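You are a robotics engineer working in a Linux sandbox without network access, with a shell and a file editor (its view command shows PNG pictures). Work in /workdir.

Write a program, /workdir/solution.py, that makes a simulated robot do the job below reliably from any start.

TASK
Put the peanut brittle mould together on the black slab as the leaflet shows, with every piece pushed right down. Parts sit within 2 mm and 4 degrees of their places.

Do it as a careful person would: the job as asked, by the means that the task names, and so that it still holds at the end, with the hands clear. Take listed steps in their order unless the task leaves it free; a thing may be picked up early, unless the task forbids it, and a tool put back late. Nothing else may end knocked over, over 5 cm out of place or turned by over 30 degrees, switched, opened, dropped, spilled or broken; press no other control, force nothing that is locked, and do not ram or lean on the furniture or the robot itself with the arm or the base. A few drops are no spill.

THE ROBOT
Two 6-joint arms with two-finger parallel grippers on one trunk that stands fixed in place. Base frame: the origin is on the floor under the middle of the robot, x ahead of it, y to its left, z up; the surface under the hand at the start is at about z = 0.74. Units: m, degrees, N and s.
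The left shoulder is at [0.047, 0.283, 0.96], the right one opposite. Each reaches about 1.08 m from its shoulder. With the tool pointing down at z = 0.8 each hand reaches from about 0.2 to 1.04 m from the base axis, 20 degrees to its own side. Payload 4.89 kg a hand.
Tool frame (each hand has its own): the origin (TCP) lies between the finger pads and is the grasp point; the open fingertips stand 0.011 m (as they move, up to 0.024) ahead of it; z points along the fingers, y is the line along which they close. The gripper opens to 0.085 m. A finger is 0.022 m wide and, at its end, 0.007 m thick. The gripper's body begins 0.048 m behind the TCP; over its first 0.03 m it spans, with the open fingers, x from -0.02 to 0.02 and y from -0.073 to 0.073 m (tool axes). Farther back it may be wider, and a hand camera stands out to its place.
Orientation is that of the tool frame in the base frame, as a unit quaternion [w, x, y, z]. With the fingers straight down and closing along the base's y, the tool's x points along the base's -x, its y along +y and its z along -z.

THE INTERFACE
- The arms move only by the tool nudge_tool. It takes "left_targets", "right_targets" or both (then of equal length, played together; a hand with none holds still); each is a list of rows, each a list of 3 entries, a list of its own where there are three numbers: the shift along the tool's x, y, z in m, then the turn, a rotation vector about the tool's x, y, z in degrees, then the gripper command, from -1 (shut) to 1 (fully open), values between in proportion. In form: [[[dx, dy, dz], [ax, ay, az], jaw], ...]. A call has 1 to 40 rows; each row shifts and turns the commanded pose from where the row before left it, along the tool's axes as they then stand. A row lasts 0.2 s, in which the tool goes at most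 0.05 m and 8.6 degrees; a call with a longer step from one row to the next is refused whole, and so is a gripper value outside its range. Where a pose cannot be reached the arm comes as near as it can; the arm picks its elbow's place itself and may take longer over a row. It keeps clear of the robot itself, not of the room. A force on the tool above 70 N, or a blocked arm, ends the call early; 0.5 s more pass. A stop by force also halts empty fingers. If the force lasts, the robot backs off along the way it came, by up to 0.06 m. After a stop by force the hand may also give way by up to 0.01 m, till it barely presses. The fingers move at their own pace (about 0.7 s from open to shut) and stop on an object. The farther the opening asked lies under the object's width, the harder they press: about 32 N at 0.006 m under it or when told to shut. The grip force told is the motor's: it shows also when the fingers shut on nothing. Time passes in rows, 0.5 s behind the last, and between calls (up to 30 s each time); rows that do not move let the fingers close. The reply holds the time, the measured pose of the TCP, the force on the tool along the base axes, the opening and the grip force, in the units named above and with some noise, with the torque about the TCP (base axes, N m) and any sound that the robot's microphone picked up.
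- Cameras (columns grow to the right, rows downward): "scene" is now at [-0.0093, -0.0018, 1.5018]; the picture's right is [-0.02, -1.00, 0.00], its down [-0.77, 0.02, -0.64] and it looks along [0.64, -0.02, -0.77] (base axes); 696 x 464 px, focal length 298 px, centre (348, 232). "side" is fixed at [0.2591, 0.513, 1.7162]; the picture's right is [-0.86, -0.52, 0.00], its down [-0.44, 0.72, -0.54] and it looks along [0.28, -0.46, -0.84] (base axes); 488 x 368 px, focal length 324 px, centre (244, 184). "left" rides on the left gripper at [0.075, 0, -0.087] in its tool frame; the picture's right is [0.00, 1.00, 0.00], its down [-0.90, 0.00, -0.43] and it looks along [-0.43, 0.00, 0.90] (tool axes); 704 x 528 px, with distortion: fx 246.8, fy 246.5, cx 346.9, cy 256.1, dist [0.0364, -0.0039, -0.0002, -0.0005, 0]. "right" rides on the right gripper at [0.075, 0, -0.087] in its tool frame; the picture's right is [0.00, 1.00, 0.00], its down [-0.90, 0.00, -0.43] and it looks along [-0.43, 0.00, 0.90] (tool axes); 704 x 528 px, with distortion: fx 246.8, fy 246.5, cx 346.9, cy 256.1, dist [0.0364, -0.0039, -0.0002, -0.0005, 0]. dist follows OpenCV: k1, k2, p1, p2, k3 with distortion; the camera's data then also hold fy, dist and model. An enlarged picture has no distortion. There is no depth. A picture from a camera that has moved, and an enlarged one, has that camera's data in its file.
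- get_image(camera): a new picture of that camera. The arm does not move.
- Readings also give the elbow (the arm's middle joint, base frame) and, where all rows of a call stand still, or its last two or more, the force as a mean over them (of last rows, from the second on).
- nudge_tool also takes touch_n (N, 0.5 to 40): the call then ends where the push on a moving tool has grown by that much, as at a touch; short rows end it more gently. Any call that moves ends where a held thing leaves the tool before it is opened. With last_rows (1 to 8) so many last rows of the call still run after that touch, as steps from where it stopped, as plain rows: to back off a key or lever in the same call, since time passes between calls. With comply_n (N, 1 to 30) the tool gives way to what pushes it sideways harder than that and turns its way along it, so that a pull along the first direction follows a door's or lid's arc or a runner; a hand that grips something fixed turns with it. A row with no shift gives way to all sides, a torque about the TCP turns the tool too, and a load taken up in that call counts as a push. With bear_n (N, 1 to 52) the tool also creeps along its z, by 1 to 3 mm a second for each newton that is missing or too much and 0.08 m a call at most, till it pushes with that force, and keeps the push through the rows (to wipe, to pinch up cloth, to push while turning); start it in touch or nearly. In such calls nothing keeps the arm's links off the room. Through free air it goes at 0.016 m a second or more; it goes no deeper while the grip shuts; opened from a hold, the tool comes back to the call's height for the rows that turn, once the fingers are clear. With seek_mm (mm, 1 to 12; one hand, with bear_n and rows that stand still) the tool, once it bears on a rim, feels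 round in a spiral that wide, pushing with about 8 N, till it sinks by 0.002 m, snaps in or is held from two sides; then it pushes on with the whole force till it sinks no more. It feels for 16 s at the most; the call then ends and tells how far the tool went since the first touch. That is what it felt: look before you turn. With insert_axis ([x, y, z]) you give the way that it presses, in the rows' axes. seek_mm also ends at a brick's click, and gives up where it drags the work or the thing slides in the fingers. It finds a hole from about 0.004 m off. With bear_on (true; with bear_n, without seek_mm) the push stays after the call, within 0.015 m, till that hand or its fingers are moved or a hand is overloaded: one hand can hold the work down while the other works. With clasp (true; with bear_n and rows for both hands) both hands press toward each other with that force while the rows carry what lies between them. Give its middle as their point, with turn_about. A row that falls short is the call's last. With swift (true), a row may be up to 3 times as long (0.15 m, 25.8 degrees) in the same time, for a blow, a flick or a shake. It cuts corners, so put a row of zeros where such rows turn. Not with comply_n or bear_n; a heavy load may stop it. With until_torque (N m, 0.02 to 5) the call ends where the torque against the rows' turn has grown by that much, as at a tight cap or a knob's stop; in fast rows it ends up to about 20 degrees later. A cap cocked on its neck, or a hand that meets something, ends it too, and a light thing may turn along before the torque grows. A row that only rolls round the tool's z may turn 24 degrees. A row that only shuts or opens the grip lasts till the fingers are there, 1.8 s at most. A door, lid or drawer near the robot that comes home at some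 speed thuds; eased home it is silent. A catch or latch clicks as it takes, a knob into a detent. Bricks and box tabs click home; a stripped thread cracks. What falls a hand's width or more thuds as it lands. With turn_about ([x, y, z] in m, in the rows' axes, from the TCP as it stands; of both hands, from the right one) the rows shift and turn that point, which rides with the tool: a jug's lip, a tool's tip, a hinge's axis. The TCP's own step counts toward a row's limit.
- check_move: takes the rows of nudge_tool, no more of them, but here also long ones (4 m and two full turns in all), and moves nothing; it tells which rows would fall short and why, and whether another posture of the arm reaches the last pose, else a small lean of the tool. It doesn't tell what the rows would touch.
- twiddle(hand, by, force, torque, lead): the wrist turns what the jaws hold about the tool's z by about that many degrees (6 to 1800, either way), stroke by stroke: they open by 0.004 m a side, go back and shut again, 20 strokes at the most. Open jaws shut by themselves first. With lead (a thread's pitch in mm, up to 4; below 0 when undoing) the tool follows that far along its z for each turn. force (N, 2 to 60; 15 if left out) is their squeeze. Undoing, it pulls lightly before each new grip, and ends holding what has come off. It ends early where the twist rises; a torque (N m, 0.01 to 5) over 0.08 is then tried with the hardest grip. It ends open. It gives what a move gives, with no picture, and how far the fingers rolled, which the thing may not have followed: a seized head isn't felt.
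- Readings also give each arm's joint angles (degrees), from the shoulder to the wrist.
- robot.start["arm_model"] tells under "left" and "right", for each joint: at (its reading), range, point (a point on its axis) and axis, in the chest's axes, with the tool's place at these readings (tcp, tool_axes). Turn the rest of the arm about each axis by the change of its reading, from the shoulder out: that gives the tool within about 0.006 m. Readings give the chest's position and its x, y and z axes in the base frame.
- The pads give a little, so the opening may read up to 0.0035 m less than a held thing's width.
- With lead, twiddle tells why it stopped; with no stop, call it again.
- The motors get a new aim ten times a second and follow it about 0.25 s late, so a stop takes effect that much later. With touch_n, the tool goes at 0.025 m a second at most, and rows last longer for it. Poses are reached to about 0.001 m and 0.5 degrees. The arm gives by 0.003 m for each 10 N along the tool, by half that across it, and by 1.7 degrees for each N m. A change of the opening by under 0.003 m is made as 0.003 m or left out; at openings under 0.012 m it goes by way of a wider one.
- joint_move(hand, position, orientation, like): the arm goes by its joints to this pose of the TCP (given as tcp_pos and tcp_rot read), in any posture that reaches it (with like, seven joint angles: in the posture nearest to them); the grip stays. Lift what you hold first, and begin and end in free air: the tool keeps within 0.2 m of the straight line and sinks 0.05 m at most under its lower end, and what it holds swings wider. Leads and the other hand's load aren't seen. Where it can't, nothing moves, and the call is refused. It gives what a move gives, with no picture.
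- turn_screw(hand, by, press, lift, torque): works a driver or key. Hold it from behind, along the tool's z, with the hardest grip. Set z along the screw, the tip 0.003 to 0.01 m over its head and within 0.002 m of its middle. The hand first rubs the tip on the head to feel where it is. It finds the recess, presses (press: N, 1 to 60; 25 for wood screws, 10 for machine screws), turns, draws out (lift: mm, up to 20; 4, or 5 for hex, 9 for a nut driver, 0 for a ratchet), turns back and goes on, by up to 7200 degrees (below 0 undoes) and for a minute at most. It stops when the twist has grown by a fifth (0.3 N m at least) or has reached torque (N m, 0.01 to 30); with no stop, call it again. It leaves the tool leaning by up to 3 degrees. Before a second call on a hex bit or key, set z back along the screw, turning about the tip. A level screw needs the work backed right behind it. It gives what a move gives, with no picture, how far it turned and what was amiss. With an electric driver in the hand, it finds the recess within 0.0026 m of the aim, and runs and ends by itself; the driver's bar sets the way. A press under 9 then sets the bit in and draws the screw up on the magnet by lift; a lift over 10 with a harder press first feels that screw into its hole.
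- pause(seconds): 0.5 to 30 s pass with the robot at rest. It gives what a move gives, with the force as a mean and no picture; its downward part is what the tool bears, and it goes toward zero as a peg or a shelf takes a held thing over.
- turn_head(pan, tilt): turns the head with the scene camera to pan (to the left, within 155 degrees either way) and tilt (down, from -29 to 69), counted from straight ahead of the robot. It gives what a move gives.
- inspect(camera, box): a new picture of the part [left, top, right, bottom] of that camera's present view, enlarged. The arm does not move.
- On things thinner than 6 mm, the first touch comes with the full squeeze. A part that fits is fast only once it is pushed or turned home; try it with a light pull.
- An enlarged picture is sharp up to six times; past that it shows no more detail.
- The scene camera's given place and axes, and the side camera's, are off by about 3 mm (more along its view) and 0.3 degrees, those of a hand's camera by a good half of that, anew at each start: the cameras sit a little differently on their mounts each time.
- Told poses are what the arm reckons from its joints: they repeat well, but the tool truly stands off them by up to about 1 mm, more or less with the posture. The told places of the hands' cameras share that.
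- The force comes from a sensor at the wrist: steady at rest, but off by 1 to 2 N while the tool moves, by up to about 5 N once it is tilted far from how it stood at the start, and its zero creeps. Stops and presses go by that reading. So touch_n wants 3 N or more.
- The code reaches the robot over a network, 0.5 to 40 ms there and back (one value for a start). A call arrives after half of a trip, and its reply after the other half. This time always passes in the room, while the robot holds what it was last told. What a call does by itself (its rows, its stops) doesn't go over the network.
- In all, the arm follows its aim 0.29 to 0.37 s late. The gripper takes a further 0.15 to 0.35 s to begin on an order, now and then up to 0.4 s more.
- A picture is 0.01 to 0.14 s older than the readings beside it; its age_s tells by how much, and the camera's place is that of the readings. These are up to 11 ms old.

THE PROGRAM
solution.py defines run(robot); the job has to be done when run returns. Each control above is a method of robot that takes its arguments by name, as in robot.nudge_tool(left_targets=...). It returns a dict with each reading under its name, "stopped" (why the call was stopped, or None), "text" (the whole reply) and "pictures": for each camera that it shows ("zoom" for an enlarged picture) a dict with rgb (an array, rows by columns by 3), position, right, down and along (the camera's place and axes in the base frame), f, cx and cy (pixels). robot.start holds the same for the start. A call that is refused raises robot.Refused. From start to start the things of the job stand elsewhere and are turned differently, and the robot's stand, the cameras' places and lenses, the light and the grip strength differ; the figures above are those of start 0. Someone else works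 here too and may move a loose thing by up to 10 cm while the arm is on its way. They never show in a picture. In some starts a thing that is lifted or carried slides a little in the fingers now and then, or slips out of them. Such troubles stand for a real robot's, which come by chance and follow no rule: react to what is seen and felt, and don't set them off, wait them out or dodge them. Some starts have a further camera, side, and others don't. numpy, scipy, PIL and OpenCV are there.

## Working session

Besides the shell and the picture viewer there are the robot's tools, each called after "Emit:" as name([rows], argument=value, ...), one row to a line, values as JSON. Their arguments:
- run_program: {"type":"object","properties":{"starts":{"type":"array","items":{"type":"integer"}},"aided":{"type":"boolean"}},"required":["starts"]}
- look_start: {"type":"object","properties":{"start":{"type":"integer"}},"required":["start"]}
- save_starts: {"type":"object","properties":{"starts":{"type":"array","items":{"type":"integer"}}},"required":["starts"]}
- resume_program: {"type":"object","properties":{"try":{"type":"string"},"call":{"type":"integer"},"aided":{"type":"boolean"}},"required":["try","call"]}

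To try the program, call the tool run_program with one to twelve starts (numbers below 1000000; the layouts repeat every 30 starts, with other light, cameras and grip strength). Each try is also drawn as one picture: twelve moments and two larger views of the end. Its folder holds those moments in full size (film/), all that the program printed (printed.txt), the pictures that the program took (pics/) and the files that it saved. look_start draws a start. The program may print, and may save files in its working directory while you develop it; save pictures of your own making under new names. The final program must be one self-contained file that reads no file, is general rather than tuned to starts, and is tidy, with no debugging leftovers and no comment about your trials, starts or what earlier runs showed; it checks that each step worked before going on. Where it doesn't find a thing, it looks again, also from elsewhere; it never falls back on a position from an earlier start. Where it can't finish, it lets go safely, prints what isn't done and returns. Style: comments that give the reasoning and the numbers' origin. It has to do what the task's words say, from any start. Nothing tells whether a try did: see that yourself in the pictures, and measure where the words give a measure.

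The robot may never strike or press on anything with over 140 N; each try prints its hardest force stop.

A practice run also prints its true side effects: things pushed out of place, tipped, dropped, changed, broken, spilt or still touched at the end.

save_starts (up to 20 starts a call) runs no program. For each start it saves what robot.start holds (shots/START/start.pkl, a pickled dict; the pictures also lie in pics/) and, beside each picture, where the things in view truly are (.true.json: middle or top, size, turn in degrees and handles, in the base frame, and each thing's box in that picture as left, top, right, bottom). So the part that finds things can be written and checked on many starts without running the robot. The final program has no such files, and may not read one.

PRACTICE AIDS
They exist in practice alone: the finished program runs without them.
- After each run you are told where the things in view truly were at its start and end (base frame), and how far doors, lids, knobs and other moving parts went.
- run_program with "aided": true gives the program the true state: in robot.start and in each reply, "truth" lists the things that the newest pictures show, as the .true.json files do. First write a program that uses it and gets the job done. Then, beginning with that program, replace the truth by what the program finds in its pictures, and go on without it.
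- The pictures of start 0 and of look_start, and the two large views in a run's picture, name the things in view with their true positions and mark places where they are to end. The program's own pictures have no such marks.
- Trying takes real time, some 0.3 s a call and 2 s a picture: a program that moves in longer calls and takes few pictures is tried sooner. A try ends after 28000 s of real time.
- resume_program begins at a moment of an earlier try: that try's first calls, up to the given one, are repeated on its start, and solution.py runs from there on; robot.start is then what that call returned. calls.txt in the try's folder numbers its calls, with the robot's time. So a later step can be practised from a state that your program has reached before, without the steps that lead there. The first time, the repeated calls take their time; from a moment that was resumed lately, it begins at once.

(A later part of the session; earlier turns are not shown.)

```bash
cd /workdir; ls; ls dev dev/src; wc -l dev/src/*.py
```

```text
dev
pics
runs
shots
solution.py
start0
dev:
_full.py
_lib.py
a_tmp.py
build.py
dbg.py
ed.py
embed.py
en.sh
flat.sh
hook.py
lib0.py
mont.py
multi.py
pb.sh
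src
src_bak_ctx10
src_bak_ctx6
src_bak_ctx7
src_bak_ctx8
src_bak_ctx9
stats.py
sum.sh
t1.py
t10.py
t11.py
t12.py
t13.py
t14.py
t15.py
t16.py
t17.py
t18.py
t19.py
t2.py
t20.py
t21.py
t3.py
t4.py
t5.py
t6.py
t7.py
t8.py
t9.py
tr.py
util.py
x_base.py
x_cam.py
x_drop.py
x_enter.py
x_err.py
x_fine.py
x_flat.py
x_go.py
x_look.py
x_one.py
x_probe.py
x_state.py
x_survey.py

dev/src:
a_base.py
b_shapes.py
c_vision.py
d_find.py
e_arm.py
e_grasp.py
f_job.py
g_job.py
    94 dev/src/a_base.py
   190 dev/src/b_shapes.py
   256 dev/src/c_vision.py
   217 dev/src/d_find.py
   195 dev/src/e_arm.py
   102 dev/src/e_grasp.py
   254 dev/src/f_job.py
   604 dev/src/g_job.py
  1912 total
```

```bash
cd /workdir; cat dev/src/g_job.py
```

```text
# -------------------------------------------------------------------------------------- the job

# A sway across a piece, in rows, as parts of its width; and the steps in mm along a piece that stands
# on a rim.  These reach 4 mm either way, as far as it may have slid in the fingers.
SWAY = (0, 0.5, 1, 1, 0.5, 0, -0.5, -1, -1, -0.5, 0)
SEARCH = (2, 2, -2, -2, -2, -2, 2, 2)
GIVE = 0.2 * MM   # sideways, of the arm and the fingers, for each N
FLUSH = 0.8 * MM  # how well the fingertips can tell a change of height
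RELEASE = 0.045  # a lasting push leaves the commanded pose some 25 mm under the hand
PROUD = 1.6 * MM  # and a height itself, with the arm's own error


class Job(Workplace):
    """The steps that put the pieces into the mould."""

    def __init__(self, robot):
        super().__init__(robot)
        self.prepared = False
        self.last_seen = {}  # for each kind of piece, where to look first for a missing one
        self.botched = []    # tool poses of grasps that failed

    # -------------------------------------------------------------------------------- picking up

    def best_grasp(self, piece, hand, dearest):
        """The cheapest grasp with room for the fingers that the arm can reach, if under `dearest`."""
        fixed = [part for part in self.obstacles(but=piece) if clearance([part], piece.boxes(), 0.2) < 0.2]
        above = hand.plan([pose((0.5, piece.centre[1] * 0.7, HIGH), DOWN)])
        racked = any(clearance(piece.boxes(), board.boxes()[1:]) < 2 * MM for board in self.boards.values())
        out_of_reach = set()
        for grasp in grasps(piece, hand, racked or self.stuck_in(piece)):
            if grasp.cost >= dearest:
                return None
            T, width = piece.T @ grasp.hold, width_between_pads(piece.shape, inverse(grasp.hold))
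            key = (*grasp.hold[:3, :2].round(2).flat, grasp.hold[0, 3].round(3))
            if (key in out_of_reach or any(np.less(gap_between(T, other), (0.008, 25)).all() for other in self.botched[-3:])
                    or any(clearance(placed(T, gripper_boxes(gap) + [CAMERA_BOX]), fixed, 0.002) < MM
                           for gap in (grasp.opening, width))):
                continue
            if above and hand.plan([T @ pose(-0.12 * Z), T, shifted(T, 0.07 * Z)], 0.08, (above[0][-1], above[1])):
                return grasp
            out_of_reach.add(key)
        return None

    def stuck_in(self, piece):
        """The seat of a piece in whose notch a loose piece stands, if any."""
        return next((seat for seat, body in self.seated.items()
                     if clearance(piece.boxes(), [(body.T, body.shape.half)]) < -2 * MM), None)

    def choose(self, pieces, seat):
        """The piece that is easiest to bring to the seat, with hand and grasp; None if there is no grasp."""
        best, dearest = None, 50
        for piece in pieces:
            raised = placed(pose(6 * MM * Z), piece.boxes())
            covered = clearance(raised, [part for other in self.loose if other is not piece for part in other.boxes()] + [TABLE]) < -MM
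            failures = sum(on_body(np.array([apply(T, 0.02 * Z)] * 2), piece, 0.01) for T in self.botched)
            stuck = self.stuck_in(piece)  # then the hand on that neighbour's side has to hold it down
            near = self.hand_for(piece.centre - (self.slab.T[:3, :3] @ stuck.T[:3, 3] if stuck else 0))
            for hand in (near,) if stuck else (near, self.other(near)):
                extra = 20 * covered + 2 * (hand is not near) + 10 * np.linalg.norm(piece.centre - self.slab.centre) + 5 * failures
                grasp = self.best_grasp(piece, hand, dearest - extra)
                if grasp:
                    last = hand if ready_for_seat(piece.shape, inverse(grasp.hold)) else self.other(hand)
                    cost = grasp.cost + extra + 12 * (not self.reaches(last, seat))
                    if cost < dearest:
                        dearest, best = cost, (hand, piece, grasp)
        log('choose', *((best[0].side, show(best[1]), 'cost', round(dearest, 1), 'hold', (best[2].hold[:3, 3] / MM).round(), best[2].hold[:3, 2].round(2), round(best[2].opening, 3), best[2].grounded) if best else ('nothing', [show(p) for p in pieces])))
        return best

    def pushes(self, piece):
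        """(cost, start, shift) for the shut fingers to push a piece lengthwise, if possible into the open."""
        fixed, fingers = self.obstacles(but=piece), gripper_boxes(0) + [CAMERA_BOX]
        lying = placed(pose(Z * (TABLE_Z - piece.corners[:, 2].min())), piece.boxes())
        for run in (piece.T[:3, 0], -piece.T[:3, 0]):
            way, tail = unit(run * (1, 1, 0)), piece.centre - run * piece.shape.half[0]
            tail[2] = max(tail[2] - np.abs(piece.T[2, 1:3]) @ piece.shape.half[1:], TABLE_Z)
            stages = []  # how far it can go, and whether it then has 20 mm of room all round
            for shift in np.arange(0, 0.4, 0.01)[:, None] * way:
                if (clearance(placed(pose(shift), piece.boxes()), fixed) < -2.5 * MM or (stages and stages[-1][1])
                        or (piece.corners + shift)[:, 0].min() < 0.33):  # the table's near edge
                    break
                stages.append((shift + 9 * MM * way, clearance(placed(pose(shift), lying), fixed[1:]) > 0.02))
            for rise, aside, yaw in itertools.product((1.5, 3, 6, 11), (0, -5, 5, -10, 10), (0, 180)):
                start = pose(tail - 0.02 * way + (np.cross(Z, way) * aside + Z * rise) * MM + Z * fingertip(0),
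                             pointing(heading(way) + yaw))
                free = list(itertools.takewhile(
                    lambda stage: clearance(placed(shifted(start, stage[0]), fingers), fixed, 0.002) > MM, [(0 * X, False), *stages]))
                if len(free) > 3 and clearance(placed(shifted(start, 0.015 * way), fingers[:2]), piece.boxes()) < -MM:
                    shift, in_open = free[-1]
                    length = np.linalg.norm(shift)
                    yield (length if in_open else 1 - length) + (rise + abs(aside)) * MM + abs(yaw_of(start[:3, :3])) / 1e4, start, shift

    def push_clear(self, piece):
        """Slide a piece out of a place that leaves no room for the fingers."""
        self.loose.remove(piece)
        near = self.hand_for(piece.centre)
        for (_, start, shift), hand in itertools.product(sorted(self.pushes(piece), key=lambda push: push[0])[:8],
                                                         (near, self.other(near))):
            if hand.plan([shifted(start, 0.06 * Z), start, shifted(start, shift)], 0.08):
                break
        else:
            raise Trouble(f"no {piece.shape.name} can be got hold of", piece.centre)
        log('push', hand.side, (start[:3, 3] / MM).round(), (shift / MM).round())
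        self.park(self.other(hand))
        hand.opening = 0
        self.travel(hand, shifted(start, 0.06 * Z), rest=3)
        hand.feel(Z * (start[2, 3] - 1.5 * MM - hand.pose[2, 3]), 4)
        if hand.pose[2, 3] > start[2, 3] + 3 * MM:
            raise Trouble("the fingers met something on their way down", piece.centre)
        hand.shift(MM * Z)
        hand.feel(shift, 5, 4 * MM)
        self.last_seen[piece.shape] = piece.centre + hand.pose[:3, 3] - start[:3, 3]
        log('   pushed by', ((hand.pose[:3, 3] - start[:3, 3]) / MM).round())
        hand.shift(0.06 * Z - 8 * MM * unit(shift))

    def measure(self, hand, piece, sigma, reach):
        """Fit a piece in a new picture, and make sure that it is where it was thought to be."""
        other = self.other(hand)
        view = hand.look(envelope(piece, 0.012).corners, self.leaflet + placed(other.pose, gripper_boxes(other.gap)))
        keep('measure', [view], self)
        log('   measure', end=' ') or setattr(self, 'before', piece.T)
        fit([(piece, sigma)], [view], self.bodies(), reach)
        log(show(piece), 'moved', (apply(inverse(self.before), piece.centre) / MM).round(1), np.round([*support(piece, [view], self.bodies()), material(piece, [view], self.bodies())], 2))
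        if support(piece, [view], self.bodies())[0] < 0.35 or not (other.held or material(piece, [view], self.bodies()) > 0.4):
            raise Trouble(f"the {piece.shape.name} is not where it was", piece.centre)

    def take(self, hand, piece, grasp):
        """Close in on a piece, looking twice on the way since it may get moved, and shut on it.

        Returns the hand's load from before it touched the piece.
        """
        shape, hold = piece.shape, grasp.hold
        hand.opening = FULL_GAP
        self.travel(hand, piece.T @ hold @ pose(-0.12 * Z), rest=2)
        self.measure(hand, piece, SURVEYED, 5 * MM)
        hand.opening = grasp.opening
        hand.move(piece.T @ hold @ pose(-0.037 * Z), rest=3)
        unloaded = hand.load
        self.measure(hand, piece, (1, 1, 0.5, 0.3, 0.3, 0.5), 3 * MM)
        square_up(piece)  # drawn out aslant, it would shove its rack
        hand.move(piece.T @ hold @ pose(-0.032 * Z), touch_n=5)
        goal = piece.T @ hold @ pose(Z * (GROUND + 6 * MM) * grasp.grounded)
        if hand.feel(goal[:3, 3] - hand.pose[:3, 3], 4, MM if grasp.grounded else 2 * MM):
            short = (inverse(hand.pose) @ piece.T @ hold)[2, 3]
            log('   touched, short by', round(short / MM, 1))
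            if short > 4 * MM:
                raise Trouble("the fingers met something on their way down", piece.centre)
        axis = 1 + np.abs(hold[1:3, 1]).argmax()
        if grasp.grounded:  # shut at full speed, the fingers may jump over a thin edge
            hand.set_opening(2 * shape.half[axis] - 2 * MM)
        hand.set_opening(0)
        log('   shut', hand.gap, (inverse(hand.pose) @ piece.T)[:3, 3].round(4))
        if askew(shape, hold) and abs(hand.gap - 2 * shape.half[1]) < MM:  # they have rolled it onto its edge
            axis, piece.T = 1, shifted(piece.T, Z * (HEIGHT / 2 - np.abs(piece.T[2, 1:3]) @ shape.half[1:]))
        if not shape.half[axis] < hand.gap < 2 * shape.half[axis] + 2.5 * MM:
            raise Trouble(f"the fingers did not get the {shape.name}", piece.centre)
        hand.held, hand.grip = piece, squared(inverse(hand.pose) @ piece.T, axis)
        return unloaded

    def pick(self, seat):
        """Lift a piece for the seat; returns the hand, or None if it only has been laid out better."""
        self.search(seat.shape, self.last_seen[seat.shape])
        pieces = sorted((piece for piece in self.loose if piece.shape is seat.shape),
                        key=lambda piece: np.linalg.norm(piece.centre - self.slab.centre))
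        if not pieces:
            raise Trouble(f"no {seat.shape.name} can be seen")
        in_the_way = [piece for piece in pieces if clearance(piece.boxes(), [(self.slab.T, SLAB.half + (0, 0, 0.1))]) < 0]
        choice = self.choose(in_the_way or pieces, seat)
        if choice is None:
            self.botched = []
            self.push_clear((in_the_way or pieces)[0])
            return None
        hand, piece, grasp = choice
        other = self.other(hand)
        self.park(other)
        self.botched.append(piece.T @ grasp.hold)
        try:
            unloaded = self.take(hand, piece, grasp)
        finally:  # it is in the hand now, or has to be looked for anew
            self.loose.remove(piece)
        stuck = self.stuck_in(piece)
        if stuck:  # the fits are snug enough to lift the whole mould
            hand.held = None  # so it is let go again if the other hand cannot get there
            self.hold_flat(other, stuck)
            hand.held = piece
        low = hand.pose
        self.botched.pop()  # a slip from here on is no fault of the grasp
        blocked = self.lift(hand, rest=2)
        log('   weight', (hand.load - unloaded)[0].round(1))
        if blocked or (hand.load - unloaded)[0, 2] > 3:  # the heaviest piece weighs 1.5 N, a board 2.9
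            self.botched.append(low)
            hand.move(low, step=0.012, touch_n=10)
            hand.held = None
            raise Trouble(f"the {piece.shape.name} does not come free", piece.centre)
        if stuck:
            other.shift(RELEASE * Z)
        if askew(piece.shape, grasp.hold) and face_held(hand.grip)[1]:  # laid on the table, it settles on a face
            self.put_away(hand)
            return None
        return hand

    def lift(self, hand, rest=0):
        return hand.shift(max(CARRY_Z - hand.held.corners[:, 2].min(), 0.02) * Z, step=0.012, rest=rest)

    def set_down(self, hand):
        """Press the held piece on a free bit of table, which also squares it in the fingers."""
        piece, fixed = hand.held, self.obstacles()
        along_slab = wrap(heading(self.slab.T[:3, 0]), 180)
        level = swing(hand.grip[:3, 0] * np.sign(hand.grip[0, 0]), X)
        spots = [pose((*self.slab.centre[:2] + (dx, dy * hand.outward), hand.pose[2, 3]), pointing(yaw) @ level)
                 for yaw in (yaw_of(hand.pose[:3, :3]), along_slab, along_slab - np.copysign(180, along_slab))
                 for dx in (-0.19, -0.23) for dy in (0.05, 0.15, -0.05, 0.25)]
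        drop = apply(spots[0] @ hand.grip, CORNERS * piece.shape.half)[:, 2].min() - TABLE_Z
        self.travel(hand, *sorted(spots, key=lambda spot: -clearance(placed(shifted(spot, -drop * Z), hand.boxes()), fixed[1:], 0.02)))
        hand.shift(-(drop - 0.02) * Z, step=0.012)
        if not hand.feel(-0.03 * Z, 14) or piece.corners[:, 2].min() > TABLE_Z + 0.012:
            raise Trouble("the table does not feel free where it looked so", piece.centre)
        R = piece.T[:3, :3]
        axis = np.abs(R[2]).argmax()
        piece.T = pose((*piece.centre[:2], TABLE_Z + piece.shape.half[axis]), swing(R[:, axis] * np.sign(R[2, axis]), Z) @ R)
        log('   set down', ((inverse(hand.grip) @ inverse(hand.pose) @ piece.T)[:3, 3] / MM).round(1))
        hand.grip = inverse(hand.pose) @ piece.T

    # ------------------------------------------------------------------------------ handing over

    def hand_over(self, giver):
        """Pass the piece on, a quarter turn nearer to being held by its top and its middle."""
        taker, piece = self.other(giver), giver.held
        shape, face, given = piece.shape, face_held(giver.grip), inverse(giver.grip)[0, 3]
        away = -np.copysign(1, apply(inverse(giver.grip), -0.1 * Z)[0])  # from the giver's wrist
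        if face[1]:
            faces, along = (Z, -Z) if shape is RAIL else (Z,), away * max(APART + away * given, 0)
        else:
            faces, along = (Y, -Y), away * (APART + MM)
        self.park(taker)
        options = []
        for new, camera_side, spin in itertools.product(faces, (1, -1), (0, -15, 15, -30, 30)):
            # The piece points away from the robot and each hand leans 45 degrees to its own side.
            up, side = unit(face + new), unit(face - new) * giver.outward
            T = pose((self.slab.centre[0] - 0.13, self.slab.centre[1], TABLE_Z + 0.1),
                     turn(Z * spin) @ np.array([np.cross(side, up), side, up]))
< truncated lines 243-320 >
...e camera's end bears than the other one, in N.
            lever = hand.grip[:3, 3] + HEIGHT / 2 * Z
            uneven = (torque - np.cross(lever, force))[1] / hand.held.shape.half[0]
            log('   enter', ((inverse(rim) @ hand.pose)[:3, 3] / MM).round(1), force.round(1), round(uneven, 1), true_held(self, hand))
            aside = GIVE * force * (1, 1, 0)
            if 0.4 * abs(uneven) - force[2] < 2.3:  # free pieces read up to 1.9 N, blocked ones from 2.8
                return aside
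            # The way is chosen once, since friction spoils that reading after a step along the piece.
            if not steps and (count or abs(uneven) > -0.5 * force[2]):
                steps = [-np.sign(uneven) * step for step in SEARCH]
            along, width = steps.pop(0) if steps else 0, 3 if count else 2
            hand.play([hand.pose @ pose(aside + np.array([along, width * part, 0]) * MM) for part in SWAY], rest=4)
        return None

    def comes_free(self, hand, rim):
        """Raise a piece off its guides.  The fits grip from 3 mm on; if a rail comes along, go back."""
        low = hand.pose
        hand.shift(Z * (rim[2, 3] + 0.01 - low[2, 3]), step=3 * MM)  # the pins are twice as long
        if hand.feel(6 * MM * low[:3, 1], 5):
            hand.move(low, step=3 * MM)
            return False
        return True

    def push_down(self, hand, down):
        """Push in one stroke; pushed slowly, a piece sticks at each end in turn and tips the rails."""
        # The 4 mm beyond the seat make some 13 N in the arm's give; at 18 N it would slide in the fingers.
        z, start = down[2, 3], pose((*down[:2, 3], hand.pose[2, 3]), hand.pose[:3, :3])
        hand.play([shifted(start, Z * (z - 4 * MM - start[2, 3]) * part) for part in (0.5, 1)], rest=1)
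        for width in (3, 5, 7) if hand.held.shape is LONG else (2, 3, 4):  # the arm yields more to its lever
            log('   pushed to', round((hand.pose[2, 3] - z) / MM, 1), hand.readings[hand.side + '_wrist_force'], true_held(self, hand))
            if hand.pose[2, 3] < z + 3 * MM:
                break
            # One end still stands on a rim.  Rows count from the commanded pose, so the push stays.
            eased = [hand.pose @ pose(np.array([0, width * part, -3]) * MM) for part in SWAY]
            hand.play(eased + [hand.pose], rest=2)

    def insert(self, hand, seat):
        """Feel the held piece into its guides, push it down and let go of it."""
        piece, down = hand.held, self.line_up(hand, seat)
        # First it is stood beside its guides.  That squares it in the fingers and tells its height.
        hand.move(down @ pose(seat.beside - (seat.rim + 8 * MM) * Z), step=4 * MM, touch_n=6)
        landed = hand.feel(-0.017 * Z, 9, MM)
        log('   landed', ((inverse(down) @ hand.pose)[:3, 3] / MM).round(1), turn_of((inverse(down) @ hand.pose)[:3, :3]).round(2), true_held(self, hand))
        if landed:
            down = pose((*down[:2, 3], hand.pose[2, 3] - seat.rim), hand.pose[:3, :3])
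            hand.shift(2 * MM * Z)
        # A long divider has two fits to find, one at a time: beside the walls' slots its notches are
        # felt onto the walls, then beside its notches its plain edge is felt into the slots.
        for offset in (seat.beside * Y, seat.beside * X) if piece.shape is LONG else (0 * X,):
            rim = down @ pose(offset - seat.rim * Z)
            if offset[0]:  # it is lifted for the way across, so as not to drag the walls along
                hand.shift(5 * MM * Z)
                if hand.move(shifted(rim, 2.5 * MM * Z), step=2 * MM, touch_n=6):
                    log('   a wall has come along')
                    break  # a wall sticks in its notch already
            aside = self.enter(hand, rim) if landed else None
            if aside is None and self.comes_free(hand, rim):
                raise Trouble(f"the {piece.shape.name} does not go in", self.slab.centre)
            felt = (inverse(down) @ hand.pose)[:3, 3] * (1, 1, 0) + (0 if aside is None else aside)
            down = down @ pose(felt * (offset == 0))
        if piece.shape is LONG:
            hand.move(pose((*down[:2, 3], hand.pose[2, 3]), hand.pose[:3, :3]), step=4 * MM, rest=2)
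            log('   astride', ((inverse(down) @ hand.pose)[:3, 3] / MM).round(1), hand.readings[hand.side + '_wrist_force'], true_held(self, hand))
        self.push_down(hand, down)
        piece.T, hand.held = self.target(seat), None
        self.seated[seat] = piece
        hand.set_opening(hand.gap + 0.013)
        hand.shift(0.045 * Z)

    # ----------------------------------------------------------------------------- pressing down

    def poise(self, hand, seat, along, height):
        """Take the shut fingertips over a piece, square across it; returns the TCP's z on its top."""
        place = self.slab.T @ seat.T
        tip = apply(place, (along, 0, HEIGHT / 2 + fingertip(0)))
        yaw = wrap(heading(place[:3, 1]) + 45 * hand.outward, 180) - 45 * hand.outward  # camera not inward
        hand.opening = 0
        self.travel(hand, *(pose(tip + height * Z, pointing(yaw + more)) for more in (0, 180)), rest=3)
        if hand.gap > 1.5 * MM:
            hand.set_opening(0)
        return tip[2]

    def press(self, hand, seat, along=0.0, start=0.035):
        """Touch a piece lightly, then press it, till that no longer moves it.

        Returns how far it stands above its place at the first and at the last light touch.
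        """
        top = self.poise(hand, seat, along, start)

        def sink(force, step):
            hand.feel(Z * (top - 6 * MM - force * 0.3 * MM - hand.pose[2, 3]), force, step)
            return hand.pose[2, 3] - top

        heights = []
        for force in (25, 40, 40):
            heights.append(sink(4, MM))
            pressed = sink(force, 1.5 * MM)
            log('   pressed', SEATS.index(seat), round(heights[-1] / MM, 1), round(pressed / MM, 1))
            hand.shift(max(heights[-1] - pressed, 0.012) * Z)
            if max(heights[-1] - pressed, pressed) < FLUSH:
                break
        return heights[0], heights[-1]

    def press_home(self, hand, seat):
        """Press on the middle, and if that is not enough near both ends; True if it is right down."""
        _, proud = self.press(hand, seat)
        if PROUD < proud < HEIGHT - 4 * MM:  # any higher, and it is not in its guides
            reach = seat.shape.half[0] - 0.032  # clear of the pieces that cross it
            proud = np.mean([self.press(hand, seat, along)[1] for along in (reach, -reach)])
        return abs(proud) < PROUD

    def hold_flat(self, hand, seat):
        """Bear on a wall's middle or on the near end of a rail; the push stays till the hand is moved."""
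        place = (self.slab.T @ seat.T)[:3, :3]
        top = self.poise(hand, seat, 0.12 * hand.outward * np.sign(place[1, 0]) * (seat.shape is RAIL), 0.012)
        # Straight down, but for 3 N outward, against the way that a rail tips.
        wanted = hand.load[0] + place @ (0, 3, 0) @ hand.pose[:3, :3]
        if not hand.feel(-0.02 * Z, 5, MM) or abs(hand.pose[2, 3] - top) > 6 * MM:
            raise Trouble(f"the {seat.shape.name} is not where it should be", self.slab.centre)
        log('   hold', SEATS.index(seat), hand.side, end=' ') or setattr(self, 'before', hand.pose)
        aside = np.zeros(3)
        for _ in range(3):  # a push makes the arm bend sideways too
            hand.play([hand.pose @ pose(aside)], rest=5, bear_n=45, bear_on=True)
            aside = GIVE * (hand.load[0] - wanted) * (1, 1, 0)
            if np.linalg.norm(aside) < MM:
                break
        log('sank', round((self.before - hand.pose)[2, 3] / MM, 1), (hand.load[0] - wanted).round(1), _)

    def level(self, seats):
        """Press pieces down while the other hand holds first one rail flat, then the other.

        A piece sticks in a rail's groove, so pushing it down can leave that rail tipped on its
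        pins, by up to 4 degrees.  With the rail held flat the piece's middle then stands 5 mm high.
        """
        for hand in self.inmost_first():
            self.travel(hand, pose((*self.slab.centre[:2] + (-0.02, 0.14 * hand.outward), TABLE_Z + 0.11), DOWN))
        own = {hand: [seat for seat in seats if self.hand_for(apply(self.slab.T, seat.T[:3, 3]) - MM * Y) is hand]
               for hand in self.hands}
        turns, calm = [(hand, rail) for hand in self.hands if own[hand] for rail in SEATS[:2]], 0
        for hand, rail in turns * 4:
            self.hold_flat(self.other(hand), rail)
            firsts, lasts = np.transpose([self.press(hand, seat, start=0.014) for seat in own[hand]])
            self.other(hand).shift(RELEASE * Z)
            # Whatever has moved may have upset the rest, so all other turns have to follow it in peace.
            calm = 0 if max(lasts) > PROUD else 1 if max(firsts - lasts) > FLUSH else calm + 1
            if calm == len(turns):
                return
        raise Trouble("the pieces do not stay down", self.slab.centre)

    # --------------------------------------------------------------------------------- the whole

    def prepare(self):
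        self.spot_slab()
        for hand in self.hands:
            hand.calibrate()
        self.find_room(self.find_slab(self.left))
        self.find_slab(self.right)
        for side, shapes in ((-1, (WALL, SHORT)), (1, (RAIL, LONG))):
            place = self.slab.centre + (0.02, 0.36 * side, 0)
            self.last_seen.update(dict.fromkeys(shapes, place))
            self.survey(place, (0.2, 0.23))
        self.prepared = True

    def install(self, seat):
        hand = next((hand for hand in self.hands if hand.held), None) or self.pick(seat)
        if hand is None:
            return
        while not ready_for_seat(hand.held.shape, hand.grip):
            hand = self.hand_over(hand)
        if hand.held.shape is not seat.shape or not self.reaches(hand, seat):
            self.put_away(hand)  # an earlier piece has come out again, or it is for the other hand
            return
        self.park(self.other(hand))
        self.insert(hand, seat)
        if not self.press_home(hand, seat):
            del self.seated[seat]
            raise Trouble(f"the {seat.shape.name} is not right down", self.slab.centre)
        if seat.shape is WALL or not self.next_seat():
            self.level([other for other in self.seated if other.bearer is RAIL])
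            self.park(self.other(hand))
        view = self.view(hand, self.slab.centre + (-0.02, 0, 0.27), self.slab.centre + 0.02 * Z, (0.11, 0.16))
        if self.check_mould([view]):
            raise Trouble("the mould is not as it should be", self.slab.centre)

    def put_away(self, hand):
        self.set_down(hand)
        self.loose.append(hand.held)
        hand.held = None
        self.back_off(hand)

    def back_off(self, hand):
        if hand.pose[2, 3] < TABLE_Z + 0.2:
            hand.set_opening(min(max(hand.gap + 0.012 * (hand.opening == 0), hand.opening), FULL_GAP))
            hand.move(hand.pose @ pose(-0.07 * Z))

    def mend_mould(self):
        """Look at the mould from three sides; what looks off is pressed, and given up if it feels off."""
        hand = self.hand_for(self.slab.centre)
        self.find_slab(hand)
        views = self.survey(self.slab.centre, (0.15, 0.19))
        for seat in self.check_mould(views):
            self.seated[seat].T = self.slab.T @ seat.T
            if not self.press_home(hand, seat):
                del self.seated[seat]
                self.last_seen[seat.shape] = self.slab.centre
        for seat, piece in itertools.product(SEATS, list(self.loose)):
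            if seat not in self.seated and piece.shape is seat.shape and np.less(self.misfit(piece, seat), (3.5 * MM, 0.022)).all():
                if self.press_home(hand, seat):
                    self.loose.remove(piece)
                    self.seated[seat], piece.T = piece, self.slab.T @ seat.T

    def recover(self, where):
        """Get the hands clear, and look again at the place of a trouble."""
        for hand in sorted(self.hands, key=lambda hand: bool(hand.held)):
            if hand.held:
                self.lift(hand)
            else:
                self.back_off(hand)
        for hand in self.inmost_first():
            self.park(hand)
        if where is None:
            return
        holder = next((hand for hand in self.hands if hand.held), None)
        if holder and ready_for_seat(holder.held.shape, holder.grip):
            self.set_down(holder)
            self.lift(holder)
        elif holder:
            self.put_away(holder)
            holder = None
        if np.linalg.norm((where - self.slab.centre)[:2]) < 0.1:
            self.mend_mould()
        elif not holder:
            self.survey(where)

    def next_seat(self):
        return next((seat for seat in SEATS if seat not in self.seated), None)

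    def assemble(self):
        """Work through the seats; a trouble is met by a new look and a new try, a dozen times in a row."""
        trouble, tries, most = None, 0, 0
        while tries < 12:
            try:
                if not self.prepared:
                    self.prepare()
                elif trouble:
                    self.recover(getattr(trouble, "where", None))
                trouble = None
                if self.next_seat():
                    self.install(self.next_seat())
                if len(self.seated) > most:
                    tries, most = -1, len(self.seated)
                if not self.next_seat():
                    self.mend_mould()
                if not self.next_seat():
                    return None
            except (Trouble, self.robot.Refused) as caught:
                log('TROUBLE', caught)
                trouble = caught
                if getattr(trouble, "where", None) is not None and self.prepared and self.next_seat():
                    self.last_seen[self.next_seat().shape] = trouble.where
            tries += 1
        return trouble or Trouble("a piece does not stay in its seat")

    def withdraw(self):
        """Lay down what is still held and take the hands away."""
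        for hand in sorted(self.hands, key=lambda hand: bool(hand.held)):
            try:
                if hand.held:
                    self.lift(hand)
                    self.put_away(hand)
                else:
                    self.back_off(hand)
                if self.slab:
                    self.park(hand)
            except (Trouble, self.robot.Refused) as trouble:
                print(f"The {hand.side} hand could not withdraw: {trouble}")


def run(robot):
    job = Job(robot)
    trouble = job.assemble()
    job.withdraw()
    if trouble:
        print(f"Not done, since {trouble}.  Not in the mould:",
              ", ".join(seat.shape.name for seat in SEATS if seat not in job.seated) or "nothing")
```

```bash
cd /workdir; sed -n 238,325p dev/src/g_job.py
```

```text
        for new, camera_side, spin in itertools.product(faces, (1, -1), (0, -15, 15, -30, 30)):
            # The piece points away from the robot and each hand leans 45 degrees to its own side.
            up, side = unit(face + new), unit(face - new) * giver.outward
            T = pose((self.slab.centre[0] - 0.13, self.slab.centre[1], TABLE_Z + 0.1),
                     turn(Z * spin) @ np.array([np.cross(side, up), side, up]))
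            hold = hold_on(shape, new, along, camera_side, DEEP if new[2] else 0.012)
            offer, accept = T @ inverse(giver.grip), T @ hold
            options.append((abs(spin) + (abs(yaw_of(offer[:3, :3])) + abs(yaw_of(accept[:3, :3]))) / 6, offer, accept, hold))
        for _, offer, accept, hold in sorted(options, key=lambda option: option[0]):
            if giver.plan([offer, offer @ pose(-0.08 * Z)]) and taker.plan([accept @ pose(-0.12 * Z), accept]):
                break
        else:
            raise Trouble("the hands cannot meet")
        log('hand over', giver.side, face, round(given, 3), 'yaws', round(yaw_of(offer[:3, :3])), round(yaw_of(accept[:3, :3])))
        self.travel(giver, offer)
        self.take(taker, piece, Grasp(0, hold, width_between_pads(shape, inverse(hold)) + 0.018, False))
        giver.held = None
        giver.set_opening(giver.gap + 0.016)
        giver.move(giver.pose @ pose(-0.08 * Z))
        self.park(giver)
        return taker

    # -------------------------------------------------------------------------------- putting in

    def target(self, seat):
        """Where a piece has to go: the pieces that take its ends have play of their own."""
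        ideal = self.slab.T @ seat.T
        ends = apply(ideal, np.outer((-1, 1), seat.shape.half[0] * X))
        bearers = [(self.slab.T @ other.T, body) for other, body in self.seated.items() if other.shape is seat.bearer]
        for end in ends if bearers else ():
            place, body = min(bearers, key=lambda bearer: np.linalg.norm(bearer[0][:3, 3] - end))
            end[:] = apply(body.T @ inverse(place), end)
        return pose((*ends.mean(0)[:2], ideal[2, 3]), turn(Z * heading(ends[1] - ends[0])))

    def line_up(self, hand, seat):
        """The tool's pose with the piece right down in its seat, from one picture of both.

        The camera is in the piece's middle plane, so what counts most is seen best: how far the
        piece is to the side of its grooves.  Errors of arm and camera are the same for both.
        """
        piece, target = hand.held, self.target(seat)
        upright = [hand.grip @ twin for twin in twins(piece.shape) if (hand.grip @ twin)[2, 2] < 0]
        hand.grip = min(upright, key=lambda grip: abs(yaw_of((target @ inverse(grip))[:3, :3])))
        # The camera sees 0.12 m along the piece.  A near end is held back from its groove, so that
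        # both show plainly; for a far end the hand goes on till the camera sees its place.
        end = hand.grip[0, 3] + piece.shape.half[0]
        over = shifted(target, Z * (CARRY_Z + HEIGHT / 2 - target[2, 3])) @ inverse(hand.grip)
        self.travel(hand, over @ pose(X * (-0.012 if end < 0.1 else end - 0.095)), rest=2)
        view = hand.look(apply(hand.pose, patch(np.array([0.07, 0, 0.05]), (0.07, 0.09))), self.leaflet)
        keep('line_up', [view], self)
        told = view.T
        mould = list(self.seated.values()) if seat.bearer else [self.slab]
        others = self.bodies() + [envelope(piece, 2 * MM)]
        fit([(body, UNMOVED) for body in mould], [view], others, 3 * MM, [(view, ARM_ERROR)])
        met = np.concatenate([edge_responses(body, [view], others)[0] for body in mould]).mean()
        to_told = told @ inverse(view.T)
        piece.T = inverse(to_told) @ hand.pose @ hand.grip
        log('   line up: arm', ((apply(to_told, piece.centre) - piece.centre) / MM).round(2), turn_of(to_told[:3, :3]).round(2), 'met', round(met, 2)) or setattr(self, 'before', piece.T)
        if piece.shape is RAIL:  # its grooves show how far it has slid; glints in steel slots do not
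            slide(piece, [view], 6 * MM)
        fit([(piece, (2 if piece.shape is RAIL else 0.1, 0.7, 1.5, 0.05, 0.3, 0.3))], [view], reach=1.5 * MM)
        if piece.shape is not RAIL and end < 0.1:
            slide_to_end(piece, view)
        log('      in hand', (apply(inverse(self.before), piece.centre) / MM).round(2), turn_of((inverse(self.before) @ piece.T)[:3, :3]).round(2), np.round(support(piece, [view]), 2))
        if met < 0.4 or support(piece, [view])[0] < 0.3:
            raise Trouble(f"the {piece.shape.name} or its seat does not show as it should", self.slab.centre)
        hand.grip = inverse(hand.pose) @ to_told @ piece.T
        return to_told @ target @ inverse(hand.grip)

    def enter(self, hand, rim):
        """From the pose `rim`, where the piece would stand on its guides, work it 2.5 mm into them.

        Its height would not tell that it is in, since it turns in the fingers if one end is
        blocked; only the load does.  A blocked piece is swayed sideways under that light load, and
        moved toward the end that is in.  Returns the shift that takes off the side load, or None.
        """
        for _ in range(2):  # the second move makes up for the arm's friction
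            hand.move(shifted(rim, 2 * MM * Z), step=4 * MM, rest=3)
        unloaded, steps = hand.load, []
        hand.shift(Z * (rim[2, 3] - 2.5 * MM - hand.pose[2, 3]), rest=4)
        for count in range(len(SEARCH) + 2):
            force, torque = hand.load - unloaded
            # How much more the camera's end bears than the other one, in N.
            lever = hand.grip[:3, 3] + HEIGHT / 2 * Z
            uneven = (torque - np.cross(lever, force))[1] / hand.held.shape.half[0]
            log('   enter', ((inverse(rim) @ hand.pose)[:3, 3] / MM).round(1), force.round(1), round(uneven, 1), true_held(self, hand))
            aside = GIVE * force * (1, 1, 0)
            if 0.4 * abs(uneven) - force[2] < 2.3:  # free pieces read up to 1.9 N, blocked ones from 2.8
```

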